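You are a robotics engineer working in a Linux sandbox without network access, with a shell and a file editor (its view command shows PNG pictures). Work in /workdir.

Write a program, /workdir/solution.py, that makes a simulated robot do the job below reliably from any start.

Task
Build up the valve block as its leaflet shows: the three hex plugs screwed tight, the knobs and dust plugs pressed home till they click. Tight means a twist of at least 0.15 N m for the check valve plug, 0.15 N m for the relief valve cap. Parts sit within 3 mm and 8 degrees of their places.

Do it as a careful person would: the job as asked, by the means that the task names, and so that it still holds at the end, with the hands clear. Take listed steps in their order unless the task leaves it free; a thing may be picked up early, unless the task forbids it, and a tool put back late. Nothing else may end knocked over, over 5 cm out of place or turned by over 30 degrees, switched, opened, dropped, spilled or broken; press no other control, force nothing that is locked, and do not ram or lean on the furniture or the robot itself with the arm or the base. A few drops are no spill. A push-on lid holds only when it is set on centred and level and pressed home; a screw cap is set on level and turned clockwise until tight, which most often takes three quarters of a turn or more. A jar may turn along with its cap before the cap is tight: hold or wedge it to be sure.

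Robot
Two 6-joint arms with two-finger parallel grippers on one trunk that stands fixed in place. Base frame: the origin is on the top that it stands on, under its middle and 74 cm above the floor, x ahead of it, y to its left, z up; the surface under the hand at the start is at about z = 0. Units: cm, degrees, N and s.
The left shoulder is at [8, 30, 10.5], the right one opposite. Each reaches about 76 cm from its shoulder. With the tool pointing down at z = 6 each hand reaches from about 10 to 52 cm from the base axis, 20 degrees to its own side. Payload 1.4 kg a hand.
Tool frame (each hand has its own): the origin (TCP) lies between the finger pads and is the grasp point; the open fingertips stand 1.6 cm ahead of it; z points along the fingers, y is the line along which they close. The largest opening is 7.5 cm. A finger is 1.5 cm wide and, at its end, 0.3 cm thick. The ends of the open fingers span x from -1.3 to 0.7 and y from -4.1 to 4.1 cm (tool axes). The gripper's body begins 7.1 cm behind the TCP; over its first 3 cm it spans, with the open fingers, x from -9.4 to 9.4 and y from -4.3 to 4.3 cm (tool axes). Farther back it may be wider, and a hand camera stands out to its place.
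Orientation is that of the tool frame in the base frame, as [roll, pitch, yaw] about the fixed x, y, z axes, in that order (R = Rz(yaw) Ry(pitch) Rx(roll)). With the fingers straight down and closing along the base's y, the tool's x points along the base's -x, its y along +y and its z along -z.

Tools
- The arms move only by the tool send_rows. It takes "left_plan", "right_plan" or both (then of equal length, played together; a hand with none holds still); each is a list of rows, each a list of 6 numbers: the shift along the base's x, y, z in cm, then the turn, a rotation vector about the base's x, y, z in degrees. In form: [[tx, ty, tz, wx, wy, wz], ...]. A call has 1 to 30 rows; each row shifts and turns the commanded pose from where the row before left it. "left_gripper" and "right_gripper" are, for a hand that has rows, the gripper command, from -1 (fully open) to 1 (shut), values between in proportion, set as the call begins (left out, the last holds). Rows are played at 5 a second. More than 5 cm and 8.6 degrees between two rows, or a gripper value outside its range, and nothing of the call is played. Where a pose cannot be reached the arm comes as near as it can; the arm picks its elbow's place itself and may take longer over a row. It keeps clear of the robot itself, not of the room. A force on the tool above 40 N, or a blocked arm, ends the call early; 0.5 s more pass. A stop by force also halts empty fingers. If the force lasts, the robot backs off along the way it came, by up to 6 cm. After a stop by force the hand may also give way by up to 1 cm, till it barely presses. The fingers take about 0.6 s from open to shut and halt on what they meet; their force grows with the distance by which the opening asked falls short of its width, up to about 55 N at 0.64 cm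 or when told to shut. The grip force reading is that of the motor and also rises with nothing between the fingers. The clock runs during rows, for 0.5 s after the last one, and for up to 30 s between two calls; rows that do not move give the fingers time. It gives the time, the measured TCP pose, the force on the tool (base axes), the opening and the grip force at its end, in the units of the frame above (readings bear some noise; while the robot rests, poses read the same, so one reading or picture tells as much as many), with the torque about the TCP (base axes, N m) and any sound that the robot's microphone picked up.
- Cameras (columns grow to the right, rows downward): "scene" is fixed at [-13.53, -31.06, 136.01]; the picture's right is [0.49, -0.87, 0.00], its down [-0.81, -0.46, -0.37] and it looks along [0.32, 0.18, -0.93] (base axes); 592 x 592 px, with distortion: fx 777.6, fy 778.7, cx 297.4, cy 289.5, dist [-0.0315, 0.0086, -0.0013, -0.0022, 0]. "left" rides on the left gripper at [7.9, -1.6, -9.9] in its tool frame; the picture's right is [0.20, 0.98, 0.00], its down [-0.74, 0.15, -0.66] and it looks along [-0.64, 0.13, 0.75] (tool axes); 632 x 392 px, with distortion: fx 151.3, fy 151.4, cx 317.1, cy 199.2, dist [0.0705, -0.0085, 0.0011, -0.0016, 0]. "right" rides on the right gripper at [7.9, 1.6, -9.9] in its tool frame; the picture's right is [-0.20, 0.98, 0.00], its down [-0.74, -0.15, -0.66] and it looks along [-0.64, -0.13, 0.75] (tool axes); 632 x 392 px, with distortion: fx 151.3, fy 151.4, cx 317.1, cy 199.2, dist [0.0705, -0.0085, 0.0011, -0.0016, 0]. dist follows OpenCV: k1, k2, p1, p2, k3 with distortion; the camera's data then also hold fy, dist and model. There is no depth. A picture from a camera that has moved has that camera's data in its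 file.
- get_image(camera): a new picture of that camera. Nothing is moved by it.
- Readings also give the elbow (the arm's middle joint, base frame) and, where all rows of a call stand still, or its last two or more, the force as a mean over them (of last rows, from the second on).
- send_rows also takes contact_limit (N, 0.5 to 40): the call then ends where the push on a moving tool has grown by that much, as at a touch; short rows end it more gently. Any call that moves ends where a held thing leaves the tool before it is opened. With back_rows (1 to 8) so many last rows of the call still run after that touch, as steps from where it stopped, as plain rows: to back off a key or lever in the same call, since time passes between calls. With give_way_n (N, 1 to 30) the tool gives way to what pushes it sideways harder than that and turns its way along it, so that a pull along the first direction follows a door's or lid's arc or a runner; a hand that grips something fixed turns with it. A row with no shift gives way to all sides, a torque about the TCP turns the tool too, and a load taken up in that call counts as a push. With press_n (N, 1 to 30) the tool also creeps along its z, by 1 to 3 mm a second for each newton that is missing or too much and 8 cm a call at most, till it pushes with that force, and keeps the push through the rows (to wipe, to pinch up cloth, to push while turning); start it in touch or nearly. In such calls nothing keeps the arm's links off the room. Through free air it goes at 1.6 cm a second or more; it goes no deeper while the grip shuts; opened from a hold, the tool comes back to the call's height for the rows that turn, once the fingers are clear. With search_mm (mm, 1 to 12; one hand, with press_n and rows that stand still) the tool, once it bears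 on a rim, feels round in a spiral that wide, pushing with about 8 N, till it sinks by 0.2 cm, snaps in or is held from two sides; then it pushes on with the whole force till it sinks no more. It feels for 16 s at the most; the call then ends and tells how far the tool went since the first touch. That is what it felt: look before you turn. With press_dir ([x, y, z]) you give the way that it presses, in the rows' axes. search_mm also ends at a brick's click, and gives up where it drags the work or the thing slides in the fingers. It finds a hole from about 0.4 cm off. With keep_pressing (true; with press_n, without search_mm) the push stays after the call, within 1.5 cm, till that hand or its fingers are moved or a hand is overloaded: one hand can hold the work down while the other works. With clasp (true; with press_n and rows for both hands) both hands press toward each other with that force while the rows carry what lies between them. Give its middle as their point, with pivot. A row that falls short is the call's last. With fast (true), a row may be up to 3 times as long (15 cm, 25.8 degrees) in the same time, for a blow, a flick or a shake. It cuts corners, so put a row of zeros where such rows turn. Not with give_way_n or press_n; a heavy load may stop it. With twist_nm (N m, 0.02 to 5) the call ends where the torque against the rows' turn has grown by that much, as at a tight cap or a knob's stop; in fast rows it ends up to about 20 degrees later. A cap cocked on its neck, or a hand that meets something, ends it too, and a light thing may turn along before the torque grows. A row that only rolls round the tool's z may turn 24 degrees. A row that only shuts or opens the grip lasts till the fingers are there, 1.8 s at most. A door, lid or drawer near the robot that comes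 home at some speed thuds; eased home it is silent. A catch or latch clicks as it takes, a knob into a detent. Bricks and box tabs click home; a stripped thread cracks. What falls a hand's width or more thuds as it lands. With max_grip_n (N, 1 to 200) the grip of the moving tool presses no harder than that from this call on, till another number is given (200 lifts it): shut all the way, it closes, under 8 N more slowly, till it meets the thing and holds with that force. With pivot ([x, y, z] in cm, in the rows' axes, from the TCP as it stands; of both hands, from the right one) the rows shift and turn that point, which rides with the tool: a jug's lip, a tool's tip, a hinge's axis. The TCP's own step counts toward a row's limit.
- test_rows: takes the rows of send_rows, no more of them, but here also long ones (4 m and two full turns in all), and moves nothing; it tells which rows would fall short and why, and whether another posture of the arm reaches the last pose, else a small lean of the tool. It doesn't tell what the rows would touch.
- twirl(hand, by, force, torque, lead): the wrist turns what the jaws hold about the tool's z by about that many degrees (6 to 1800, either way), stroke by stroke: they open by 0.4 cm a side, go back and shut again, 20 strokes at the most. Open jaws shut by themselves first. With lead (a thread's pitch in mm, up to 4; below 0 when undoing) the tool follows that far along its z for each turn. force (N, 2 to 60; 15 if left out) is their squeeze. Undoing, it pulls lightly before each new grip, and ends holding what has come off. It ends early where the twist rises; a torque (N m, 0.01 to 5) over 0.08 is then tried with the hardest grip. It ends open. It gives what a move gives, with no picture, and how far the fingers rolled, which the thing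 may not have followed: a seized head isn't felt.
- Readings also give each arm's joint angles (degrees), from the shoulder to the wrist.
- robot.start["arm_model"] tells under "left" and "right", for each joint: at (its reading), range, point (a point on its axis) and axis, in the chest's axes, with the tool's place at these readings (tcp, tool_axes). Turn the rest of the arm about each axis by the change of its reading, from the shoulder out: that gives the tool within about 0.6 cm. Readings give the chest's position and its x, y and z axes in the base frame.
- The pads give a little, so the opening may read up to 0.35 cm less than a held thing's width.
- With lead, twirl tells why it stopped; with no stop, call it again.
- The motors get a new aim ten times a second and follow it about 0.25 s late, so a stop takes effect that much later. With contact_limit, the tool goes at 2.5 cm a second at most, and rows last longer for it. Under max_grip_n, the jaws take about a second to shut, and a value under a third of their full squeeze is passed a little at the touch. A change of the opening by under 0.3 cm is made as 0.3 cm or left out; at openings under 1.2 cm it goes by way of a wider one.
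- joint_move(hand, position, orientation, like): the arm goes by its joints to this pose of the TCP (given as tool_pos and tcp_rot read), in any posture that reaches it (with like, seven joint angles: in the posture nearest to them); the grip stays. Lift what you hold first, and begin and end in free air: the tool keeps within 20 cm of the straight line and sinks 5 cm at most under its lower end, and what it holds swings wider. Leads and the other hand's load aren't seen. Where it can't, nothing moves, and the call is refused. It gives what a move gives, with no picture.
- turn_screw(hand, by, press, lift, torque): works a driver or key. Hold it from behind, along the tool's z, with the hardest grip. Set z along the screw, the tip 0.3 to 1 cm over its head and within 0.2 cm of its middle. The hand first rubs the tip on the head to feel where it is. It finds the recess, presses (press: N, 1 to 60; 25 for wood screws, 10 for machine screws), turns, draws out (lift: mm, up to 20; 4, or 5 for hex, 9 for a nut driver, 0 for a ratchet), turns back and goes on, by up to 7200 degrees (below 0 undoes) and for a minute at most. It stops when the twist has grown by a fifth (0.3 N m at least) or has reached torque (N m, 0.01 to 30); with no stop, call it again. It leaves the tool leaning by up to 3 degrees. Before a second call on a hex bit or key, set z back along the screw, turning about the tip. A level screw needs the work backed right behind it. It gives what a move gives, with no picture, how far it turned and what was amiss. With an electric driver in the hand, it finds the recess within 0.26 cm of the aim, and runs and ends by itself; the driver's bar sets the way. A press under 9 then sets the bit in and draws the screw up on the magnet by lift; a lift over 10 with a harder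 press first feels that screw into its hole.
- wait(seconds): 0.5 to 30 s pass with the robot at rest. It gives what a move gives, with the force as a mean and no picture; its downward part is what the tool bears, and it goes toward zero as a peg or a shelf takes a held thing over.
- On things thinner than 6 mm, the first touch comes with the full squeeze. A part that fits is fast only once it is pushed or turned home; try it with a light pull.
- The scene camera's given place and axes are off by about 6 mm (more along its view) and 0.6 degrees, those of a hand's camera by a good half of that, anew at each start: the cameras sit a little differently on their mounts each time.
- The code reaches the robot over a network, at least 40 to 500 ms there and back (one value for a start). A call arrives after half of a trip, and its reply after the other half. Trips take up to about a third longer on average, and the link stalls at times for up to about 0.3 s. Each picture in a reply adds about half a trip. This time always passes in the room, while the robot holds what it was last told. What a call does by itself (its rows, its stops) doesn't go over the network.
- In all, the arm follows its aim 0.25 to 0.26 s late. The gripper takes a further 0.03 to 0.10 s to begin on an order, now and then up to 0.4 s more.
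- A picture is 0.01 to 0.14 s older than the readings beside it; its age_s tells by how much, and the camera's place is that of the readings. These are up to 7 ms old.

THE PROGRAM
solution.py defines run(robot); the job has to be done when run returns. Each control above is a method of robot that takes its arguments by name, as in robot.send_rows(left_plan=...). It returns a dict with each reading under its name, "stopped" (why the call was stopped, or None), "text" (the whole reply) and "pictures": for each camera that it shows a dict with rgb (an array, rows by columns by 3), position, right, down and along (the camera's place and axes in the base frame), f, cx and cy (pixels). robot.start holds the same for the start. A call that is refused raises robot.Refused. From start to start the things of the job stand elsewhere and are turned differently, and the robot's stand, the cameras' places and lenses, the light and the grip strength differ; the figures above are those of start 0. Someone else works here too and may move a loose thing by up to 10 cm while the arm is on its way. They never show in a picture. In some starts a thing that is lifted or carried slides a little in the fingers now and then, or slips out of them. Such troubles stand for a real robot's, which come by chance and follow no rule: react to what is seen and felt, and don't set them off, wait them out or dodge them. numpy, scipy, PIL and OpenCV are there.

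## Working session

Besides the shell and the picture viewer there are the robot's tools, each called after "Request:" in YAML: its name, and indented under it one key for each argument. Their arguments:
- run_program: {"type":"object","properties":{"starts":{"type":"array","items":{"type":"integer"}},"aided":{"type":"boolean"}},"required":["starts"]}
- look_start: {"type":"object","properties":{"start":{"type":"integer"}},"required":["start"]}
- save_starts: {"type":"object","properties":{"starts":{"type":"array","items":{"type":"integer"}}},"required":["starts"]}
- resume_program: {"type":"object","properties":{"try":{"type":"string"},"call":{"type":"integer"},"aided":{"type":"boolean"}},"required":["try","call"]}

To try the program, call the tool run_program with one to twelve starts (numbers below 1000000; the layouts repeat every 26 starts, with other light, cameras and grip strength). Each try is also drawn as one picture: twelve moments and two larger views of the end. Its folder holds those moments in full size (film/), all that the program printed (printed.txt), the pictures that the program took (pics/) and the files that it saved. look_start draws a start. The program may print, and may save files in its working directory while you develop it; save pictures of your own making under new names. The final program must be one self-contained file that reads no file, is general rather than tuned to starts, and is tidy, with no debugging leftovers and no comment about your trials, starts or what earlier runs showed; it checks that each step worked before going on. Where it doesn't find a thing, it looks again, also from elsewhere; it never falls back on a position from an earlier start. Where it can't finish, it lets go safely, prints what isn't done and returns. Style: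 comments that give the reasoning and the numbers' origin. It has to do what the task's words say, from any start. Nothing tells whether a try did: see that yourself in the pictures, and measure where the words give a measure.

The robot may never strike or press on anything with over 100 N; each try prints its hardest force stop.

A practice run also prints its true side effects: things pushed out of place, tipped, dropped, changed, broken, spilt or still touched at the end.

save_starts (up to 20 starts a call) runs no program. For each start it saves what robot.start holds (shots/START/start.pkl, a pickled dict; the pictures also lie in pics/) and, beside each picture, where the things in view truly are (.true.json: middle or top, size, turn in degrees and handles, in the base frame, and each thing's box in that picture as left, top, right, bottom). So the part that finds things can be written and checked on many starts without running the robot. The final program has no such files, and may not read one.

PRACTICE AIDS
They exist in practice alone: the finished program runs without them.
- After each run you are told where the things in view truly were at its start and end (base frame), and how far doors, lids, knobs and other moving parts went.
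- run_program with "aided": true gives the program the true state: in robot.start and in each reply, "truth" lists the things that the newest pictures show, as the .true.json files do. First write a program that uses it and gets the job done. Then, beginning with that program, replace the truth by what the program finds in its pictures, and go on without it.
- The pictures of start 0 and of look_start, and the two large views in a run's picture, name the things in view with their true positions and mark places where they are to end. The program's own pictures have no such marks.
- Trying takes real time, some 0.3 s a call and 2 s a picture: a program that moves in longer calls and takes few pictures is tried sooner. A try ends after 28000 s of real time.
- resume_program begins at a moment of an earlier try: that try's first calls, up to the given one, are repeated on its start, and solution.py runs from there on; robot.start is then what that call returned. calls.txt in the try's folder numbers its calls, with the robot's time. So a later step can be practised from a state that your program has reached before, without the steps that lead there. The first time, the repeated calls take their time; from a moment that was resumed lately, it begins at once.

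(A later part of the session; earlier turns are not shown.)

Request:
run_program:
  starts: [104,105,108,109,112,113,119,123]
  aided: true

```text
start 104: the program ran to its end; ended at 266 s after 133 calls; force stops 0; side effects: none; picture: runs/029_start104/film.png
truly, at the start (base frame, cm): steel ball middle [47.6, 26.6, 1.0], turned 126.0 degrees; check spring middle [39.7, 36.6, 1.0], turned -165.0 degrees; check valve o-ring middle [22.3, 32.2, 2.9], turned -90.0 degrees; return spring middle [32.5, 8.5, 1.1], turned 88.0 degrees; valve spool middle [39.7, 26.0, 4.5], turned -90.0 degrees; steel ball middle [33.1, -23.4, 2.8], turned 1.0 degrees; check spring middle [18.4, 4.3, 1.0], turned 58.0 degrees; return spring middle [32.0, -41.7, 1.1], turned 22.0 degrees; valve spool middle [39.7, -26.4, 4.5], turned -90.0 degrees; relief poppet middle [26.7, 19.3, 2.7], turned -86.0 degrees; relief spring middle [18.0, 34.5, 1.4], turned -23.0 degrees; relief valve o-ring middle [33.9, -32.6, 2.9], turned -90.0 degrees; check valve plug middle [20.4, 25.1, 3.2], turned -30.0 degrees; spool knob middle [37.7, 14.0, 1.3], turned -94.0 degrees; dust plug middle [30.5, 36.5, 1.2], turned -164.0 degrees; check valve plug middle [32.2, -13.5, 1.7], turned -151.0 degrees
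truly, at the end (base frame, cm): steel ball middle [47.6, 26.6, 1.0], turned 126.0 degrees; check spring middle [39.7, 36.6, 1.0], turned -165.0 degrees; check valve o-ring middle [22.3, 32.2, 2.9], turned -90.0 degrees; return spring middle [32.5, 8.5, 1.1], turned 88.0 degrees; valve spool middle [39.7, 26.0, 4.5], turned -90.0 degrees; steel ball middle [33.1, -23.4, 2.8], turned 1.0 degrees; check spring middle [18.4, 4.3, 1.0], turned 58.0 degrees; check valve o-ring middle [22.3, -32.6, 2.9], turned -90.0 degrees; return spring middle [32.0, -41.7, 1.1], turned 22.0 degrees; valve spool middle [39.7, -26.4, 4.5], turned -90.0 degrees; relief poppet middle [26.7, 19.3, 2.7], turned -86.0 degrees; relief spring middle [18.0, 34.5, 1.4], turned -23.0 degrees; relief valve o-ring middle [33.9, -32.6, 2.9], turned -90.0 degrees; check valve plug middle [20.4, 25.1, 3.2], turned -30.0 degrees; spool knob middle [37.7, 14.0, 1.3], turned -94.0 degrees; dust plug middle [30.5, 36.5, 1.2], turned -164.0 degrees
calls 133 pics 40 cpu 26

start 105: the program ran to its end; ended at 92 s after 45 calls; force stops 0; side effects: none; picture: runs/029_start105/film.png
truly, at the start (base frame, cm): steel ball middle [33.0, 6.2, 1.0], turned -57.0 degrees; check spring middle [40.2, 19.7, 1.0], turned -162.0 degrees; check valve o-ring middle [22.3, 37.2, 2.9], turned -90.0 degrees; return spring middle [48.5, 28.2, 1.1], turned -3.0 degrees; valve spool middle [39.7, 31.0, 4.5], turned -90.0 degrees; steel ball middle [21.5, 18.3, 1.0], turned -49.0 degrees; check spring middle [39.0, -27.1, 2.8], turned 141.0 degrees; valve spool middle [38.3, -19.3, 4.5], turned -84.0 degrees; relief poppet middle [40.5, -0.9, 0.9], turned -11.0 degrees; relief spring middle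 [44.5, 40.7, 1.0], turned -85.0 degrees; relief valve o-ring middle [33.2, -26.1, 2.9], turned -84.0 degrees; check valve plug middle [13.0, -2.2, 1.4], turned -8.0 degrees; spool knob middle [40.0, 15.3, 1.3], turned -89.0 degrees; dust plug middle [13.4, 31.3, 1.2], turned -163.0 degrees; check valve plug middle [18.9, -21.1, 3.2], turned 63.0 degrees; spool knob middle [27.0, -31.8, 1.3], turned 61.0 degrees
truly, at the end (base frame, cm): check spring middle [40.2, 19.7, 1.0], turned -162.0 degrees; check valve o-ring middle [22.3, 37.2, 2.9], turned -90.0 degrees; return spring middle [48.5, 28.2, 1.1], turned -3.0 degrees; valve spool middle [39.7, 31.0, 4.5], turned -90.0 degrees; steel ball middle [21.5, 18.3, 1.0], turned -49.0 degrees; check valve o-ring middle [21.6, -27.4, 2.9], turned -84.0 degrees; return spring middle [25.8, -37.2, 1.1], turned 1.0 degrees; valve spool middle [38.3, -19.3, 4.5], turned -84.0 degrees; relief poppet middle [40.5, -0.9, 0.9], turned -11.0 degrees; relief spring middle [44.5, 40.7, 1.0], turned -85.0 degrees; check valve plug middle [13.0, -2.2, 1.4], turned -8.0 degrees; spool knob middle [40.0, 15.3, 1.3], turned -89.0 degrees; dust plug middle [13.4, 31.3, 1.2], turned -163.0 degrees; check valve plug middle [18.9, -21.1, 3.2], turned 63.0 degrees; spool knob middle [27.0, -31.8, 1.3], turned 61.0 degrees; dust plug middle [30.6, -38.3, 1.2], turned -98.0 degrees
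Traceback (most recent call last):
  File "solution.py", line 2501, in run
    try: _main(r)
         ~~~~~^^^
  File "solution.py", line 2654, in _main
    elif 'MODE' in globals(): MODE(robot)
                              ~~~~^^^^^^^
  File "solution.py", line 2658, in MODE
    job=Job(robot); job.prepare(); T,off=truth_parts(job)
                    ~~~~~~~~~~~^^
  File "solution.py", line 2584, in g
    try: r=f(self,*a,**k)
           ~^^^^^^^^^^^^^
  File "solution.py", line 2435, in prepare
    views = self.views + list(self.survey(views=self.views))
                         ~~~~^^^^^^^^^^^^^^^^^^^^^^^^^^^^^^^
  File "solution.py", line 1796, in survey
    self.travel(arm, postures[best], WIDE)
    ~~~~~~~~~~~^^^^^^^^^^^^^^^^^^^^^^^^^^^
  File "solution.py", line 2584, in g
    try: r=f(self,*a,**k)
           ~^^^^^^^^^^^^^
  File "solution.py", line 1652, in travel
    raise Trouble(f"the {arm.hand} arm did not get there")
<run_path>.Trouble: the right arm did not get there

calls 45 pics 21 cpu 3

start 108: the program ran to its end; ended at 184 s after 73 calls; force stops 0; side effects: none; picture: runs/029_start108/film.png
truly, at the start (base frame, cm): steel ball middle [17.2, -8.9, 1.0], turned -122.0 degrees; check spring middle [15.7, -20.7, 1.0], turned -62.0 degrees; check valve o-ring middle [22.3, 2.2, 2.9], turned -90.0 degrees; return spring middle [18.2, -33.6, 1.1], turned -79.0 degrees; valve spool middle [39.7, -4.0, 4.5], turned -90.0 degrees; steel ball middle [46.9, -61.9, 1.0], turned -157.0 degrees; check spring middle [15.4, -47.4, 1.0], turned -9.0 degrees; check valve o-ring middle [22.3, -62.6, 2.9], turned -90.0 degrees; return spring middle [18.1, -61.3, 1.1], turned -88.0 degrees; valve spool middle [39.7, -56.4, 4.5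], turned -90.0 degrees; relief poppet middle [17.7, -4.4, 0.9], turned 70.0 degrees; relief spring middle [33.3, -16.4, 1.4], turned 11.0 degrees; relief valve o-ring middle [33.9, -62.6, 2.9], turned -90.0 degrees; check valve plug middle [48.2, -1.2, 1.4], turned 49.0 degrees; spool knob middle [44.6, 5.0, 1.4], turned -75.0 degrees; dust plug middle [16.5, -39.1, 1.2], turned 170.0 degrees
truly, at the end (base frame, cm): steel ball middle [17.2, -8.9, 1.0], turned -122.0 degrees; check spring middle [15.7, -20.7, 1.0], turned -62.0 degrees; check valve o-ring middle [22.3, 2.2, 2.9], turned -90.0 degrees; return spring middle [18.2, -33.6, 1.1], turned -79.0 degrees; valve spool middle [39.7, -4.0, 4.5], turned -90.0 degrees; steel ball middle [46.9, -61.9, 1.0], turned -157.0 degrees; check spring middle [15.4, -47.4, 1.0], turned -9.0 degrees; check valve o-ring middle [22.3, -62.6, 2.9], turned -90.0 degrees; return spring middle [18.1, -61.3, 1.1], turned -88.0 degrees; valve spool middle [39.7, -56.4, 4.5], turned -90.0 degrees; relief poppet middle [17.7, -4.4, 0.9], turned 70.0 degrees; relief spring middle [33.3, -16.4, 1.4], turned 11.0 degrees; relief valve o-ring middle [33.9, -62.6, 2.9], turned -90.0 degrees; check valve plug middle [48.2, -1.2, 1.4], turned 49.0 degrees; spool knob middle [44.6, 5.0, 1.4], turned -75.0 degrees; dust plug middle [16.5, -39.1, 1.2], turned 170.0 degrees
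calls 73 pics 32 cpu 22

start 109: the program ran to its end; ended at 253 s after 276 calls; force stops 0; side effects: none; picture: runs/029_start109/film.png
truly, at the start (base frame, cm): steel ball middle [36.4, 8.6, 1.0], turned 161.0 degrees; check spring middle [16.4, 12.6, 1.0], turned -54.0 degrees; check valve o-ring middle [22.3, 32.2, 2.9], turned -90.0 degrees; return spring middle [33.0, 6.7, 1.1], turned -12.0 degrees; valve spool middle [39.7, 26.0, 4.5], turned -90.0 degrees; steel ball middle [17.9, -22.9, 1.0], turned 175.0 degrees; check spring middle [32.0, -38.3, 1.0], turned -39.0 degrees; check valve o-ring middle [22.3, -32.6, 2.9], turned -90.0 degrees; return spring middle [18.2, -12.3, 1.1], turned 66.0 degrees; valve spool middle [39.7, -26.4, 4.5], turned -90.0 degrees; relief poppet middle [40.1, 1.8, 0.9], turned 73.0 degrees; relief spring middle [43.6, 23.2, 1.4], turned -85.0 degrees; relief valve o-ring middle [33.9, -32.6, 2.9], turned -90.0 degrees; spool knob middle [46.1, 6.9, 1.3], turned 83.0 degrees; dust plug middle [11.9, 10.0, 1.2], turned -127.0 degrees; check valve plug middle [14.9, -4.2, 1.4], turned -164.0 degrees
truly, at the end (base frame, cm): steel ball middle [36.4, 8.6, 1.0], turned 161.0 degrees; check spring middle [16.4, 12.6, 1.0], turned -54.0 degrees; check valve o-ring middle [22.3, 32.2, 2.9], turned -90.0 degrees; return spring middle [33.0, 6.7, 1.1], turned -12.0 degrees; valve spool middle [39.7, 26.0, 4.5], turned -90.0 degrees; steel ball middle [17.9, -22.9, 1.0], turned 175.0 degrees; check spring middle [32.0, -38.3, 1.0], turned -39.0 degrees; check valve o-ring middle [22.3, -32.6, 2.9], turned -90.0 degrees; return spring middle [18.2, -12.3, 1.1], turned 66.0 degrees; valve spool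 middle [39.7, -26.4, 4.5], turned -90.0 degrees; relief poppet middle [40.1, 1.8, 0.9], turned 73.0 degrees; relief spring middle [43.6, 23.2, 1.4], turned -85.0 degrees; relief valve o-ring middle [33.9, -32.6, 2.9], turned -90.0 degrees; check valve plug middle [14.6, 33.5, 1.4], turned -161.0 degrees; spool knob middle [46.1, 6.9, 1.3], turned 83.0 degrees; dust plug middle [11.9, 10.0, 1.2], turned -127.0 degrees
failed check valve plug there is no way to take the check valve plug
calls 276 pics 36 cpu 29

start 112: the program ran to its end; ended at 566 s after 311 calls; force stops 0; side effects: none; picture: runs/029_start112/film.png
truly, at the start (base frame, cm): steel ball middle [36.7, -8.9, 1.0], turned -7.0 degrees; check spring middle [12.9, 18.6, 1.0], turned 158.0 degrees; check valve o-ring middle [22.3, 22.2, 2.9], turned -90.0 degrees; return spring middle [39.1, 20.7, 2.9], turned 142.0 degrees; valve spool middle [39.7, 16.0, 4.5], turned -90.0 degrees; steel ball middle [45.3, -38.6, 1.0], turned -113.0 degrees; check spring middle [41.3, -16.6, 1.0], turned -25.0 degrees; check valve o-ring middle [22.5, -41.7, 2.9], turned -91.0 degrees; return spring middle [23.1, -33.1, 2.9], turned 15.0 degrees; valve spool middle [40.0, -35.6, 4.5], turned -91.0 degrees; relief poppet middle [22.1, 15.6, 2.7], turned -131.0 degrees; relief spring middle [35.5, 3.8, 1.0], turned -22.0 degrees; relief valve o-ring middle [34.1, -41.8, 2.9], turned -91.0 degrees; check valve plug middle [14.7, 9.6, 1.4], turned 68.0 degrees; spool knob middle [45.1, 16.2, 1.3], turned 83.0 degrees; dust plug middle [50.3, 18.8, 1.2], turned 36.0 degrees
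truly, at the end (base frame, cm): steel ball middle [36.7, -8.9, 1.0], turned -7.0 degrees; check valve o-ring middle [22.3, 22.2, 2.9], turned -90.0 degrees; return spring middle [39.1, 20.7, 2.9], turned 142.0 degrees; valve spool middle [39.7, 16.0, 4.5], turned -90.0 degrees; steel ball middle [45.3, -38.6, 1.0], turned -113.0 degrees; check spring middle [41.3, -16.6, 1.0], turned -25.0 degrees; check valve o-ring middle [22.5, -41.7, 2.9], turned -91.0 degrees; return spring middle [23.1, -33.1, 2.9], turned 15.0 degrees; valve spool middle [40.0, -35.6, 4.5], turned -91.0 degrees; relief spring middle [11.4, -4.3, 1.4], turned 17.0 degrees; relief valve o-ring middle [34.1, -41.8, 2.9], turned -91.0 degrees; spool knob middle [45.1, 16.2, 1.3], turned 83.0 degrees; dust plug middle [50.3, 18.8, 1.2], turned 36.0 degrees; check valve plug middle [12.1, -11.8, 1.4], turned -45.0 degrees; spool knob middle [49.5, -44.5, 1.4], turned -127.0 degrees; dust plug middle [11.3, 0.6, 1.2], turned 37.0 degrees
calls 311 pics 69 cpu 44

start 113: the program ran to its end; ended at 387 s after 277 calls; force stops 0; side effects: none; picture: runs/029_start113/film.png
truly, at the start (base frame, cm): steel ball middle [34.9, 14.1, 2.8], turned -154.0 degrees; check spring middle [18.7, -4.2, 1.0], turned -144.0 degrees; check valve o-ring middle [20.6, 23.7, 2.9], turned -89.0 degrees; return spring middle [32.7, 28.8, 0.7], turned -169.0 degrees; valve spool middle [38.1, 18.0, 4.5], turned -89.0 degrees; steel ball middle [40.0, -17.0, 1.0], turned -101.0 degrees; check spring middle [23.0, -28.1, 1.0], turned 132.0 degrees; return spring middle [38.8, -33.8, 2.9], turned 106.0 degrees; valve spool middle [40.0, -39.1, 4.5], turned -92.0 degrees; relief poppet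 middle [13.7, 2.2, 0.9], turned 158.0 degrees; relief spring middle [15.0, 18.2, 1.0], turned -88.0 degrees; relief valve o-ring middle [34.0, -45.1, 2.9], turned -92.0 degrees; check valve plug middle [24.2, 3.7, 2.2], turned -167.0 degrees; spool knob middle [34.1, 4.6, 1.3], turned 25.0 degrees; dust plug middle [13.9, -9.1, 1.2], turned -151.0 degrees; check valve plug middle [47.8, -35.5, 1.4], turned 137.0 degrees
truly, at the end (base frame, cm): 
failed return spring the right arm did not get there
failed spool knob the right arm did not get there
calls 277 pics 49 cpu 33

start 119: the program ran to its end; ended at 338 s after 161 calls; force stops 0; side effects: none; picture: runs/029_start119/film.png
truly, at the start (base frame, cm): steel ball middle [16.4, 25.1, 1.0], turned -49.0 degrees; check spring middle [46.4, 15.5, 1.0], turned -54.0 degrees; check valve o-ring middle [22.3, 22.2, 2.9], turned -90.0 degrees; return spring middle [44.1, 25.4, 1.1], turned -69.0 degrees; valve spool middle [39.7, 16.0, 4.5], turned -90.0 degrees; steel ball middle [12.8, -4.1, 1.0], turned 120.0 degrees; check spring middle [42.0, -24.7, 1.0], turned 160.0 degrees; return spring middle [37.2, -18.9, 1.1], turned 89.0 degrees; valve spool middle [39.7, -36.4, 4.5], turned -90.0 degrees; relief poppet middle [33.6, 5.7, 1.0], turned -20.0 degrees; relief spring middle [38.5, -4.0, 1.4], turned 148.0 degrees; relief valve o-ring middle [33.9, -42.6, 2.9], turned -90.0 degrees; check valve plug middle [14.5, 1.5, 1.4], turned -106.0 degrees; spool knob middle [38.1, 26.9, 1.3], turned -164.0 degrees; dust plug middle [7.6, 10.6, 1.2], turned 113.0 degrees; check valve plug middle [17.2, -19.9, 1.4], turned 135.0 degrees
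truly, at the end (base frame, cm): steel ball middle [10.9, 6.1, 1.0], turned -140.0 degrees; check spring middle [46.4, 15.5, 1.0], turned -54.0 degrees; check valve o-ring middle [22.3, 22.2, 2.9], turned -90.0 degrees; return spring middle [44.1, 25.4, 1.1], turned -69.0 degrees; valve spool middle [39.7, 16.0, 4.5], turned -90.0 degrees; steel ball middle [12.8, -4.1, 1.0], turned 120.0 degrees; check spring middle [42.0, -24.7, 1.0], turned 160.0 degrees; check valve o-ring middle [22.3, -42.6, 2.9], turned -90.0 degrees; return spring middle [37.2, -18.9, 1.1], turned 89.0 degrees; valve spool middle [39.7, -36.4, 4.5], turned -90.0 degrees; relief poppet middle [37.4, -14.0, 1.0], turned -93.0 degrees; relief spring middle [38.5, -4.0, 1.4], turned 148.0 degrees; relief valve o-ring middle [33.9, -42.6, 2.9], turned -90.0 degrees; check valve plug middle [14.5, 1.5, 1.4], turned -106.0 degrees; spool knob middle [38.1, 26.9, 1.3], turned -164.0 degrees; dust plug middle [7.6, 10.6, 1.2], turned 113.0 degrees
calls 161 pics 46 cpu 28

start 123: the program ran to its end; ended at 312 s after 158 calls; force stops 0; side effects: none; picture: runs/029_start123/film.png
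truly, at the start (base frame, cm): steel ball middle [20.6, 23.6, 2.8], turned -69.0 degrees; check spring middle [31.5, 15.4, 1.0], turned 162.0 degrees; check valve o-ring middle [16.5, 33.6, 2.9], turned -89.0 degrees; return spring middle [35.4, 14.0, 1.1], turned 105.0 degrees; valve spool middle [34.0, 27.7, 4.5], turned -89.0 degrees; steel ball middle [37.7, -19.2, 2.8], turned 145.0 degrees; check spring middle [42.3, -13.0, 1.0], turned 76.0 degrees; check valve o-ring middle [22.3, -32.6, 2.9], turned -90.0 degrees; return spring middle [18.2, 1.3, 1.1], turned 164.0 degrees; valve spool middle [39.7, -26.4, 4.5], turned -90.0 degrees; relief poppet middle [40.1, 9.7, 0.9], turned -16.0 degrees; relief spring middle [21.8, 14.7, 1.4], turned -141.0 degrees; relief valve o-ring middle [33.9, -32.6, 2.9], turned -90.0 degrees; check valve plug middle [37.8, 36.3, 1.5], turned -42.0 degrees; spool knob middle [17.1, 12.2, 1.3], turned -35.0 degrees; dust plug middle [45.1, 31.3, 1.2], turned -91.0 degrees
truly, at the end (base frame, cm): steel ball middle [20.6, 23.6, 2.8], turned -69.0 degrees; check spring middle [31.5, 15.4, 1.0], turned 162.0 degrees; check valve o-ring middle [15.0, -2.3, 0.2], turned 132.0 degrees; return spring middle [35.4, 14.0, 1.1], turned 105.0 degrees; valve spool middle [34.0, 27.8, 4.5], turned -89.0 degrees; steel ball middle [37.7, -19.2, 2.8], turned 145.0 degrees; check spring middle [42.3, -13.0, 1.0], turned 76.0 degrees; check valve o-ring middle [22.3, -32.6, 2.9], turned -90.0 degrees; return spring middle [18.2, 1.3, 1.1], turned 164.0 degrees; valve spool middle [39.7, -26.4, 4.5], turned -90.0 degrees; relief poppet middle [40.1, 9.7, 0.9], turned -16.0 degrees; relief spring middle [21.8, 14.7, 1.4], turned -141.0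 degrees; relief valve o-ring middle [33.9, -32.6, 2.9], turned -90.0 degrees; check valve plug middle [12.8, 6.1, 1.4], turned -142.0 degrees; spool knob middle [17.1, 12.2, 1.3], turned -35.0 degrees; dust plug middle [45.1, 31.3, 1.2], turned -91.0 degrees
calls 158 pics 47 cpu 25
```

```bash
cd /workdir && cat src/40_parts.py src/55_find.py
```

```text
# ---------------------------------------------------------------------------------------------
# The parts, and how they show in a picture
# ---------------------------------------------------------------------------------------------


def arc(radius, centre, low, high, steps=9):
    """Rings (height, radius) of a ball's zone between two latitudes."""
    angle = np.radians(np.linspace(low, high, steps))
    return list(zip(centre + radius * np.sin(angle), radius * np.cos(angle)))


def stack(*drums):
    """Cylinders (top, radius) that stand on each other."""
    feet = [0] + [top for top, _ in drums]
    return [[(foot, radius), (top, radius)] for foot, (top, radius) in zip(feet, drums)]


def coil(radius, length):
    return dict(pieces=stack((length, radius)), rests=(0, 90), reversible=True, waist=length / 2,
                hole=[(0, radius - 0.2), (length, radius - 0.2)], faint=0.35, squeeze=20)


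def torus(radius):
    cord = arc(0.28, 0.28, -90, 90, 5)
    return dict(pieces=[[(z, radius - 0.3 + r) for z, r in cord]], rests=(0,), reversible=True,
                hole=[(z, radius - 0.3 - r) for z, r in cord], waist=0.28, width=0.5, faint=0.3,
                squeeze=14)


class Kind:
    """A kind of part. All are round: convex pieces, each given by rings (height, radius).

    Heights count from the part's lower end as it is built in. rests are the tilts of its axis
    at which it can lie on a level surface. The pads take it at its waist; while it stands, the
    fingertips go down to its hem, if it has one, as what is below that goes into the block.
    faint is the share of its silhouette that may fail to show its colour. Polished steel
    mirrors the bench, and looks grey only in its gleam, where it faces up.
    """

    def __init__(self, name, colour, count, pieces, rests, waist, hem=None, hole=(),
                 reversible=False, faint=0.5, gleam=(), squeeze=30, width=None):
        self.name, self.colour, self.count = name, colour, count
        self.pieces = [np.array(piece, float) for piece in pieces]
        self.rings = np.vstack(self.pieces)
        self.hole, self.gleam = np.array(hole, float), [np.array(piece, float) for piece in gleam]
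        self.length, self.radius = self.rings.max(0)
        self.rests, self.reversible, self.faint = rests, reversible, faint
        self.waist, self.hem, self.squeeze = waist, hem, squeeze
        self.width = width or 2 * max(np.interp(waist, *piece.T, left=0, right=0)
                                      for piece in self.pieces)

    def depth(self, axis):
        """How far the part reaches below its middle when its axis points that way."""
        rise = np.asarray(axis)[..., 2:]
        return ((self.length / 2 - self.rings[:, 0]) * rise
                + self.rings[:, 1] * np.sqrt(np.maximum(1 - rise ** 2, 0))).max(-1)

    def resting_axes(self):
        axes = []
        for tilt in np.radians(self.rests):
            count = 1 if np.sin(tilt) < 0.01 else 12
            around = circle(count)[:6 if self.reversible else None]
            axes += list(np.sin(tilt) * around + np.cos(tilt) * UP)
        return axes


BALL = Kind("steel ball", "steel", 2, [arc(0.95, 0.95, -90, 90)], (0,), 0.95, faint=0.35,
            gleam=[arc(0.68, 1.2, -90, 90)])
POPPET = Kind("relief poppet", "yellow", 1, [[(0, 0.55), (0.6, 1.15), (1.8, 1.15)]],
              (0, 46, 90, 180), 1.2, 0.95)
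CHECK_SPRING = Kind("check spring", "yellow", 2, hem=1.3, **coil(0.9, 2.0))
RELIEF_SPRING = Kind("relief spring", "red", 1, hem=1.5, **coil(1.1, 2.7))
CHECK_RING = Kind("check valve o-ring", "rubber", 2, **torus(1.65))
RELIEF_RING = Kind("relief valve o-ring", "green", 1, **torus(1.85))
CHECK_PLUG = Kind("check valve plug", "steel", 2, stack((1.3, 0.95), (1.5, 1.8), (2.7, 1.45)),
                  (0, 55, 109, 180), 2.1, 1.75, faint=0.4)
RELIEF_CAP = Kind("relief valve cap", "yellow", 1, stack((1.3, 1.15), (1.5, 2.0), (3.2, 1.65)),
                  (0, 55, 103, 180), 2.4, 1.95)
RETURN_SPRING = Kind("return spring", "blue", 2, hem=1.15, **coil(0.7, 2.2))
SPOOL = Kind("valve spool", "steel", 2, stack((6.5, 0.78), (7.7, 0.38)), (90,), 5.5, 4.6,
             faint=0.3, gleam=stack((6.3, 0), (6.5, 0.78), (7.7, 0.38))[1:])
KNOB = Kind("spool knob", "black", 2, [arc(1.4, 1.1, -52, 90)], (0,), 1.1, squeeze=50)
DUST_PLUGS = {
    colour: Kind(f"{colour} dust plug", colour, 1, stack((1.0, 0.72), (1.2, 1.2), (2.3, 0.84)),
                 (0, 64, 108, 180), 1.8, 1.45, squeeze=40)
    for colour in PORTS}
KINDS = [BALL, POPPET, CHECK_SPRING, RELIEF_SPRING, CHECK_RING, RELIEF_RING, CHECK_PLUG, RELIEF_CAP,
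         RETURN_SPRING, SPOOL, KNOB, *DUST_PLUGS.values()]
RINGS = (CHECK_RING, RELIEF_RING)


def across(axis):
    """Two unit vectors square to an axis and to each other."""
    first = unit(np.cross(axis, [1.0, 0, 0] if abs(axis[0]) < 0.8 else [0, 1.0, 0]))
    return np.array([first, np.cross(axis, first)])


def tilt_of(axis):
    return np.degrees(np.arccos(np.clip(np.asarray(axis)[..., 2], -1, 1)))


class Part:
    """A part by its middle and its axis, in the base frame or, while held, in the tool frame."""

    ROUND = circle(20)[:, :2]

    def __init__(self, kind, centre, axis=UP):
        self.kind = kind
        self.centre, self.axis = np.array(centre, float), unit(np.array(axis, float))
        # What the pictures said of it: the views, its score in them and the share of a full one.
        self.views, self.gain, self.match = [], 0.0, 0.0
        self.perched = False  # in a hole or on a peg, which fixes its height and its axis

    def at(self, height):
        """The point of its axis at that height above its lower end."""
        return self.centre + (np.asarray(height)[..., None] - self.kind.length / 2) * self.axis

    @property
    def foot(self):
        """The height of its lowest point."""
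        return self.centre[2] - self.kind.depth(self.axis)

    def points(self, rings):
        spokes = self.ROUND @ across(self.axis)
        return self.at(rings[:, 0])[:, None] + rings[:, 1, None, None] * spokes

    def posed(self, origin, axes):
        return Part(self.kind, origin + axes @ self.centre, axes @ self.axis)

    def seen_from(self, origin, axes):
        return self.posed(-axes.T @ origin, axes.T)

    def rods(self):
        return [(self.at((piece[0, 0] + piece[-1, 0]) / 2), self.axis, piece[:, 1].max(),
                 (piece[-1, 0] - piece[0, 0]) / 2) for piece in self.kind.pieces]

    def balls(self):
        radius = min(self.kind.radius, self.kind.length / 2)
        heights = np.linspace(radius, self.kind.length - radius, 2 + int(self.kind.length / 2))
        centres = self.at(heights)
        if self.kind in RINGS:
            centres = self.points(np.array([[radius, self.kind.radius - radius]]))[0, ::2]
        return np.c_[centres, np.full(len(centres), radius)]


def ramp(value, low, high):
    return np.clip((value - low) / (high - low), 0, 1)


def grown(image, size):
    return cv2.dilate(image, cv2.getStructuringElement(cv2.MORPH_ELLIPSE, (size, size)))


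def log_colours(rgb):
    """Red over green, green over blue, and brightness, as logarithms."""
    red, green, blue = cv2.split(np.log(cv2.GaussianBlur(np.float32(rgb), (0, 0), 0.6) + 6))
    return cv2.merge([red - green, green - blue, green])


def surroundings(image):
    """The median over some 50 pixels of an image with values from 0 to 5.6."""
    coarse = cv2.resize(image * 45, None, fx=0.25, fy=0.25, interpolation=cv2.INTER_AREA)
    median = cv2.medianBlur(np.clip(coarse + 0.5, 0, 255).astype(np.uint8), 13)
    return cv2.resize(median.astype(np.float32), image.shape[::-1]) / 45


def colour_map(view, colour):
    """How surely each pixel has that colour, from 0 to 1.

    Hues count from the bench's brown in the same camera, which takes out the colour cast.
    Against that brown, wood is 0.1 yellower and anything grey has 0.45 less of both ratios.
    """
    if "maps" not in view.cache:
        warm, sunny, light = cv2.split(log_colours(view.rgb) - np.float32([*view.arm.tint, 0]))

        def trimmed(hue, excess):
            """A blurred edge lies where a channel's excess, not its ratio, is down to half."""
            excess = np.maximum(excess, 0) * np.exp(light)
            return grown(hue, 5) * ramp(excess / (grown(excess, 5) + 1), 0.2, 0.6)

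        yellow = trimmed(ramp(sunny - 0.8 * warm, 0.25, 0.55) * ramp(warm, -0.35, -0.2),
                         0.9 - np.exp(-sunny))
        maps = dict(red=trimmed(ramp(warm, 0.2, 0.5), np.exp(warm) - 1.05),
                    blue=trimmed(ramp(-sunny, 0.4, 0.65), np.exp(-sunny) - 1),
                    green=trimmed(np.minimum(ramp(-warm, 0.1, 0.35), ramp(sunny, -0.05, 0.1))
                                  * (1 - yellow), 1 - np.exp(warm)), yellow=yellow)
        # The fringe of a blue or green part passes through grey.
        plain = 1 - grown(np.maximum(maps["blue"], maps["green"]), 7)
        pale = -warm - sunny
        sheen = np.clip(surroundings(pale + 2) - 2, -0.05, 0.14)
        grey = ramp(pale - 0.8 * sheen, 0.06, 0.28) * plain
        lighter = light - surroundings(light)
        dark = ramp(-lighter, 0.3, 0.8) * plain * ramp(pale, -0.3, -0.05)
        groove = cv2.morphologyEx(light, cv2.MORPH_BLACKHAT, np.ones((9, 9), np.uint8))
        maps.update(black=np.maximum(grey * (1 - ramp(lighter, 0.1, 0.5)), dark),
                    rubber=np.maximum(ramp(groove, 0.15, 0.5) * plain * ramp(pale, -0.3, -0.1), dark),
                    steel=grey * ramp(lighter, -0.8, -0.4),
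                    pale=ramp(pale, 0.08, 0.25), wood=ramp(sunny, -0.02, 0.12))
        view.cache["maps"] = {name: np.uint8(255 * values) for name, values in maps.items()}
    return view.cache["maps"][colour] / np.float32(255)


def slopes(image):
    """Squared slopes of an image, over all its channels: with the angle doubled, and in size."""
    x, y = (np.atleast_3d(cv2.Sobel(image, cv2.CV_32F, *way, scale=1 / 8))
            for way in ((1, 0), (0, 1)))
    return (x * x - y * y).sum(2), 2 * (x * y).sum(2), (x * x + y * y).sum(2)


class Patch:
    """A small, straight-on, undistorted cut of a view round a point, to hold parts against.

    A part scores by its colour inside its silhouette and by edges along its outlines.
    """

    SLACK = 11  # cells by which a part is shifted about
    BAND = 0.5  # a cm of outline counts as much as this many square cm of colour

    def __init__(self, view, centre, half, step):
        self.view, self.step = view, step
        self.range = norm(centre - view.eye)
        self.ray = (centre - view.eye) / self.range
        self.plane = across(self.ray)
        self.half = int(half / step) + self.SLACK
        grid = np.arange(-self.half, self.half + 1) * step
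        self.points = centre + np.stack(np.meshgrid(grid, grid), -1) @ self.plane
        self.pixels = view.pixel(self.points).astype(np.float32)
        self.known = view.holds(self.points, 1).astype(np.float32)
        self.evidence = {}

    def cut(self, image):
        return cv2.remap(image, self.pixels, None, cv2.INTER_LINEAR,
                         borderMode=cv2.BORDER_REPLICATE)

    def project(self, points):
        way = points - self.view.eye
        scale = self.range / self.step / (way @ self.ray)
        return (way @ self.plane.T) * scale[..., None] + self.half

    def drawing(self, part, pieces):
        """Pieces of a part, with their sides at 1 and the end faces that show at 2."""
        def paint(rings, shade, canvas):
            corners = (self.project(part.points(rings)).reshape(-1, 2) * 3 + 1) * 16
            hull = cv2.convexHull(np.round(corners).astype(np.int32))
            return cv2.fillConvexPoly(canvas, hull, shade, cv2.LINE_8, 4)

        kind, canvas = part.kind, np.zeros(3 * np.array(self.known.shape), np.uint8)
        order = 1 if part.axis @ self.ray < 0 else -1
        for piece in pieces[::order]:
            paint(piece, 100, canvas)
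            if len(piece) < 5:  # the other pieces are rounded
                paint(piece[::order][-1:], 200, canvas)
        if len(kind.hole):
            paint(kind.hole[::order][-1:], 100, canvas)
            canvas *= np.maximum.reduce([paint(ring[None], 0, np.ones_like(canvas))
                                         for ring in kind.hole])
        return cv2.resize(canvas, self.known.shape, interpolation=cv2.INTER_AREA) / np.float32(100)

    def hide(self, part):
        self.known *= 1 - grown(np.minimum(self.drawing(part, part.kind.pieces), 1), 5)

    def clues(self, kind):
        """What each cell adds if it is inside the part, or on an outline that runs either way."""
        if "edges" not in self.evidence:
            along, slant, size = slopes(log_colours(self.cut(self.view.rgb)))
            scale = grown(size, 5) + (0.35 * self.step) ** 2
            sure = 1 - grown(1 - self.known, 3)
            self.evidence["edges"] = [along / scale * sure, slant / scale * sure, -0.15 * sure]
        if kind not in self.evidence:
            share = (self.cut(colour_map(self.view, kind.colour)) - kind.faint) * self.known
            self.evidence[kind] = cv2.merge([share] + self.evidence["edges"]) * self.step ** 2
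        return self.evidence[kind]

    def scores(self, part):
        """The part's score at each shift by whole cells, and the most that it could score."""
        kind = part.kind
        drawing = self.drawing(part, kind.pieces)
        coloured = self.drawing(part, kind.gleam) if kind.gleam else drawing
        along, slant, size = slopes(cv2.GaussianBlur(drawing, (0, 0), 0.5))
        weight = self.BAND / self.step * np.minimum(np.sqrt(size), 0.4) / (size + 1e-6)
        shape = cv2.merge([np.minimum(coloured, 1), along * weight, slant * weight, size * weight])
        inner = slice(self.SLACK, -self.SLACK)
        most = (shape * self.known[..., None]).sum((0, 1)) @ [1 - kind.faint, 0, 0, 0.5]
        return (cv2.matchTemplate(self.clues(kind), shape[inner, inner], cv2.TM_CCORR),
                most * self.step ** 2)


def best_place(patches, part, shifts):
    """The part, moved by that one of the shifts at which it scores best in all patches."""
    total, most = np.zeros(len(shifts)), 1e-3
    for patch in patches:
        scores, full = patch.scores(part)
        if len(patches) > 1:  # views from far apart agree only to about 0.2 cm
            scores = (scores + 2 * grown(scores, 5)) / 3
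        moves = patch.project(part.centre + shifts) - patch.project(part.centre) + patch.SLACK
        total += map_coordinates(scores, moves.T[::-1], order=3, mode="nearest")
        most += full
    found = Part(part.kind, part.centre + shifts[total.argmax()], part.axis)
    found.views = [patch.view for patch in patches]
    found.gain, found.match = total.max() / len(patches), total.max() / most
    return found


def square(half, step):
    """Level shifts that fill a square."""
    steps = np.arange(-half, half + step / 2, step)
    return np.array([[x, y, 0] for x in steps for y in steps])
< truncated lines 308-346 >
...iews:
            way = points - view.eye
            pixels = view.pixel(points)
            seen = view.holds(points) & (lookup(view.hidden, pixels) == 0) & ~meets_box(
                view.eye, unit(way), norm(way), room.block.origin * [1, 1, 0], room.block.axes,
                np.r_[BLOCK_HALF, TOP] + 0.3)
            weight = seen * (way[..., 2] * 400 / norm(way) ** 3) ** 2
            total += weight * lookup(colour_map(view, colour), pixels)
            self.weight += weight
        self.values = total / (self.weight + 1e-9)

    def best_fit(self, points, signs, low, high, headings):
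        """The place and heading at which the map is high at some points and low at the others."""
        signed = np.where(self.weight > 0.003, self.values - 0.5, 0).astype(np.float32)
        first, last = ((np.array(end) - self.corner) / self.STEP for end in (low, high))
        best = (-np.inf,)
        for heading in headings:
            cells = np.round((points @ turn([0, 0, heading]).T)[:, :2] / self.STEP).astype(int)
            half = np.abs(cells).max(0)
            kernel = np.zeros(2 * half[::-1] + 1, np.float32)
            np.add.at(kernel, tuple((cells + half).T[::-1]), signs)
            score = cv2.filter2D(signed, -1, kernel, borderType=cv2.BORDER_CONSTANT)
            score = score[int(first[1]):int(last[1]), int(first[0]):int(last[0])]
            cell = np.array(np.unravel_index(score.argmax(), score.shape)[::-1]) + first.astype(int)
            best = max(best, (score.max() / len(points), *(cell * self.STEP + self.corner), heading))
        return best[1:]


def tray_outline(half):
    outline = Outline()
    for side in (0, 1):
        normal, along = np.eye(3)[side], np.eye(3)[1 - side]
        run = np.linspace(-1, 1, 30)[:, None] * (half[1 - side] - 0.6) * along + TRAY_TOP * UP
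        for sign in (-1, 1):
            outline.add(run + sign * half[side] * normal, along, sign * normal, "wood")
    return outline


def fit_tray(views, half, place):
    """A tray as a box, its edges fitted to all views from a rough place (x, y, heading)."""
    outline, place = tray_outline(half), np.array(place, float)

    def posed(trial):
        return outline.posed(np.r_[trial[:2], 0], turn([0, 0, trial[2]]))

    for reach in (6, 3, 2):
        now, edges = posed(place), []
        for view in views:
            found, normal, contrast = now.search(view, reach)
            use = (view.holds(now.points) & (lookup(view.hidden, found) == 0) & (contrast > 0.06)
                   & (norm(now.points - view.eye) < 36))
            if use.any():
                edges.append((view, use, found[use], normal[use]))

        def misfit(trial):
            points = posed(trial).points
            return np.concatenate([(trial - place) * 0.3] + [
                ((view.pixel(points[use]) - found) * normal).sum(1)
                for view, use, found, normal in edges])

        place = least_squares(misfit, place, loss="cauchy", f_scale=reach / 3).x
    return np.r_[place[:2], 0], turn([0, 0, place[2]]), half


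def find_furniture(room, views):
    """Puts the three trays and the two leaflets into the room."""
    y = room.block.origin[1]
    wood, trays = Plan(room, views, "wood", TRAY_TOP), []
    for half, low, high in ((TRAY_HALF, 15, 36), (TRAY_HALF, -40, -15), (KIT_HALF, 46, 62)):
        outline = tray_outline(half)
        gaps = np.array([-2.0, -1.2, -0.4, 0.4, 1.2, 2.0])
        points = outline.points + gaps[:, None, None] * outline.outward
        place = wood.best_fit(points.reshape(-1, 3), np.repeat(-np.sign(gaps), len(outline.points)),
                              (18, y + low), (44, y + high), np.arange(-24, 25, 2))
        trays.append(fit_tray(views, half, place))
    room.trays, (middle, axes, half) = trays[:2], trays[2]
    # The other kit's parts are low along its near side, with tall shafts farther off.
    room.kit = [trays[2], (middle, axes, np.r_[half[:2] - 0.7, 4.0]),
                (middle + axes @ [0, 7, 0], axes, np.array([half[0], 6.0, 10.5]))]
    gaps = np.array([-2.0, -1.2, -0.4, 0.4, 1.2, 2.0])
    foot = np.array([[gap, side, 0] for gap in gaps for side in np.linspace(-20.5, 20.5, 60)])
    place = Plan(room, views, "pale", 0.0).best_fit(foot, np.sign(foot[:, 0]), (38, y - 14),
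                                                    (58, y + 14), np.arange(-16, 17, 1))
    room.leaflets = [room.board(*place, 22.0), room.board(middle[0] + 15, middle[1] + 22, 0, 26.0)]
    room.surveyed = True


class Finder:
    """Keeps the room's list of loose parts true to the pictures.

    A find is a spot where something lies, with the best reading of it for each kind it may be.
    """

    def __init__(self, room):
        self.room = room
        self.finds = []
        self.loose = {kind: kind.count for kind in KINDS}

    def share_out(self):
        """Gives the kinds that are still loose to the finds that they fit best."""
        slots = [kind for kind, count in self.loose.items() for _ in range(count)]
        worth = np.array([[find[kind].gain * find[kind].match if kind in find else 0
                           for kind in slots] for find in self.finds])
        worth = worth.reshape(len(self.finds), len(slots))
        self.room.parts = [self.finds[i][slots[j]] for i, j
                           in zip(*linear_sum_assignment(worth, maximize=True)) if worth[i, j] > 0]

    def patches(self, views, centre, level, colour, half, most=3, skip=None):
        """Cuts of the views that show a place best, with what cannot be told there blanked."""
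        grey = colour in GREYS and level < TOP - 0.5
        probes = centre + np.vstack([np.zeros(3), 0.7 * circle(6)])
        worth = []
        for view in views:
            way = centre - view.eye
            if norm(way) < 40 and view.holds(centre, 3):
                clear = 1 - self.room.unclear(view, probes, level, grey).mean()
                if clear > 0.5:
                    worth.append((clear / norm(way), view))
        patches = []
        for _, view in sorted(worth, key=lambda pair: -pair[0])[:most]:
            patch = Patch(view, centre, half, 0.12)
            coarse = self.room.unclear(view, patch.points[::2, ::2], level, grey)
            patch.known *= 1 - cv2.resize(coarse.astype(np.float32), patch.known.shape)
            for part in self.room.parts + self.room.fitted:
                way = part.centre - view.eye
                near = norm(np.cross(unit(way), patch.ray)) * patch.range < half + part.kind.length
                if part is not skip and near and (alike(part.kind.colour, colour)
                                                  or norm(way) < patch.range):
                    patch.hide(part)
            patches.append(patch)
        return patches

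    def identify(self, views, spot, level, kinds, skip=None):
        """For each of these kinds that may lie at a spot, the pose that fits the views best."""
        half = max(np.hypot(kind.length / 2, kind.radius) for kind in kinds) + 0.6
        patches = self.patches(views, np.r_[spot[:2], level + 1.1], level, kinds[0].colour, half,
                               skip=skip)
        find, shifts = {}, square(1.0, 0.1)

        def ranked(kind, axes, patches):
            parts = [best_place(patches, Part(kind, np.r_[spot[:2], level + kind.depth(axis)], axis),
                                shifts) for axis in axes]
            # Parts mostly stand upright, so any other pose has to fit clearly better.
            return sorted(parts, key=lambda part: -part.gain * (1 if part.axis[2] > 0.99 else 0.93))

        for kind in kinds if patches else ():
            likely = ranked(kind, kind.resting_axes(), patches[:1])[:5]
            part = ranked(kind, [part.axis for part in likely] + [UP] * (0 in kind.rests), patches)[0]
            if abs(part.axis[2]) < 0.99:
                part = ranked(kind, turn(np.outer(range(-15, 16, 5), UP)) @ part.axis, patches)[0]
            find[kind] = part
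        best = max([part.gain for part in find.values()], default=0)
        return {kind: part for kind, part in find.items()
                if part.gain > 0.6 * best and part.match > 0.2}

    def locate(self, views, part, reach=1.0, most=3):
        """A part whose height and axis are known, at the level shift that fits the views best."""
        half = np.hypot(part.kind.length / 2, part.kind.radius) + 0.3
        patches = self.patches(views, part.centre, self.room.level(part.centre), part.kind.colour,
                               half, most, part)
        return best_place(patches, part, square(reach, reach / 15)) if patches else None

    def shows(self, view, part):
        """Whether nothing keeps a view from showing a part that lies there."""
        return bool(self.patches([view], part.centre, self.room.level(part.centre),
                                 part.kind.colour, 0.0, skip=part))

    def forget(self, part):
        self.finds = [find for find in self.finds if part not in find.values()]
        self.share_out()

    def recheck(self, part, view):
        """What a fresh view makes of a known part: the part anew, or None where it is gone."""
        old = next(find for find in self.finds if part in find.values())
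        level = self.room.level(part.centre)
        if part.perched:
            find = {part.kind: self.locate([view], part)}
            find[part.kind].perched = True
        else:
            kinds = [kind for kind in self.wanted() if alike(kind.colour, part.kind.colour)]
            kinds = list(dict.fromkeys([part.kind] + kinds))
            find = self.identify([view], part.centre, level, kinds, part)
            if find and norm((best_of(find).centre - part.centre)[:2]) < 0.8 and part.views:
                find = self.identify([view] + part.views, part.centre, level, kinds, part)
        self.finds = [other for other in self.finds if other is not old]
        if find and best_of(find).match > 0.12:
            self.finds.append(find)
        self.share_out()
        for fresh in find.values():
            if fresh in self.room.parts:
                fresh.centre = self.locate([view], fresh, 0.6).centre
                return fresh
        return None

    def in_hand(self, arm, view):
        """The held part as the hand's own camera shows it; the pads leave it little freedom."""
        held, kind = arm.load, arm.load.kind
        patch = Patch(arm.in_tool(view), held.centre, np.hypot(kind.length / 2, kind.radius), 0.08)
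        patch.known *= 1 - patch.cut(np.float32(hand_mask(arm, arm.width, 1)))
        level = np.linalg.inv(arm.pose()[1])
        shifts = square(0.6, 0.03)
        if kind not in RINGS:  # between the pads it cannot be off to the side
            shifts = np.outer(np.arange(-0.7, 0.71, 0.02), level @ unit(np.cross(
                arm.pose()[1][:, 1], UP)))
        else:
            shifts = shifts @ level.T
        return best_place([patch], held, shifts)

    def seeds(self, view):
        """Spots (colour, place, level) at which the view shows something of a part's size."""
        for colour in ("red", "blue", "green", "yellow", "black", "steel"):
            mask = ((colour_map(view, colour) > 0.55) & (view.hidden == 0)).astype(np.uint8)
            _, _, stats, centres = cv2.connectedComponentsWithStats(mask)
            for area, pixel in zip(stats[1:, cv2.CC_STAT_AREA], centres[1:]):
                if not 8 <= area < 4000:
                    continue
                rays = view.ray(pixel + np.array([[0, 0], [1, 0], [0, 1]]))
                solid = norm(np.cross(rays[1] - rays[0], rays[2] - rays[0]))
                for level in (0.0, TRAY_TOP):
                    spot = view.ground(pixel, level + 1.1)
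                    size = area * solid * norm(spot - view.eye) ** 2
                    if (0.35 < size < 18 and norm(spot - view.eye) < 36 and spot[0] > -2
                            and abs(self.room.level(spot) - level) < 1 and not self.off_limits(spot)
                            and not self.room.unclear(view, spot[None], level, colour in GREYS)[0]):
                        yield colour, spot, self.room.level(spot)

    def off_limits(self, spot):
        return any(box_distance(spot * [1, 1, 0], *box) < 0
                   for box in self.room.kit[:1] + self.room.leaflets)

    def explained(self, view, colour, spot):
        """Whether a known find of that colour lies on the view's ray through a spot."""
        ray = unit(spot - view.eye)
        for part in [best_of(find) for find in self.finds] + self.room.fitted:
            aside = norm(np.cross(part.balls()[:, :3] - view.eye, ray)).min()
            if alike(part.kind.colour, colour) and aside < part.kind.radius + 0.2:
                return True
        return False

    def wanted(self):
        """The kinds that may lie about. Spools and O-rings leave their trays only by accident."""
        return [kind for kind in KINDS if self.loose[kind] > sum(
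            part.kind is kind and part.perched for part in self.room.parts)]

    def discover(self, views):
        """Adds the things that the views show and the list does not hold yet."""
        wanted = self.wanted()
        tried = []
        for view in views:
            for colour, spot, level in self.seeds(view):
                kinds = [kind for kind in wanted if alike(kind.colour, colour)]
                if kinds and not self.explained(view, colour, spot) and not any(
                        norm(spot - entry[2]) < 0.7 and alike(colour, entry[1]) for entry in tried):
                    tried.append((view, colour, spot, self.identify(views, spot, level, kinds)))
        tried = [entry for entry in tried if entry[3]]
        tried.sort(key=lambda entry: -best_of(entry[3]).gain * best_of(entry[3]).match)
        for view, colour, spot, find in tried:
            if not self.explained(view, colour, spot) and all(
                    norm(best_of(find).centre - best_of(other).centre) > 1.2
                    for other in self.finds):
                self.finds.append(find)
        self.share_out()

    def look_in_trays(self, views):
        """Spools stand in a hole of their tray, and O-rings hang on its pegs."""
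        for middle, axes, _ in self.room.trays:
            places = [(SPOOL, SPOOL_HOLE, 0.6)] + [(kind, peg, 2.6) for peg in PEGS for kind in RINGS]
            for kind, place, foot in places:
                spot = middle + axes @ place + (foot + kind.length / 2) * UP
                part = self.locate(views, Part(kind, spot), 0.8)
                if kind is SPOOL and (part is None or part.match < 0.15):
                    part = Part(kind, spot)  # it is hard to see, and too tall to risk missing it
                    part.gain = part.match = 0.15
                if part is not None and part.match >= 0.15:
                    part.perched = True
                    self.finds.append({kind: part})
        self.share_out()
```

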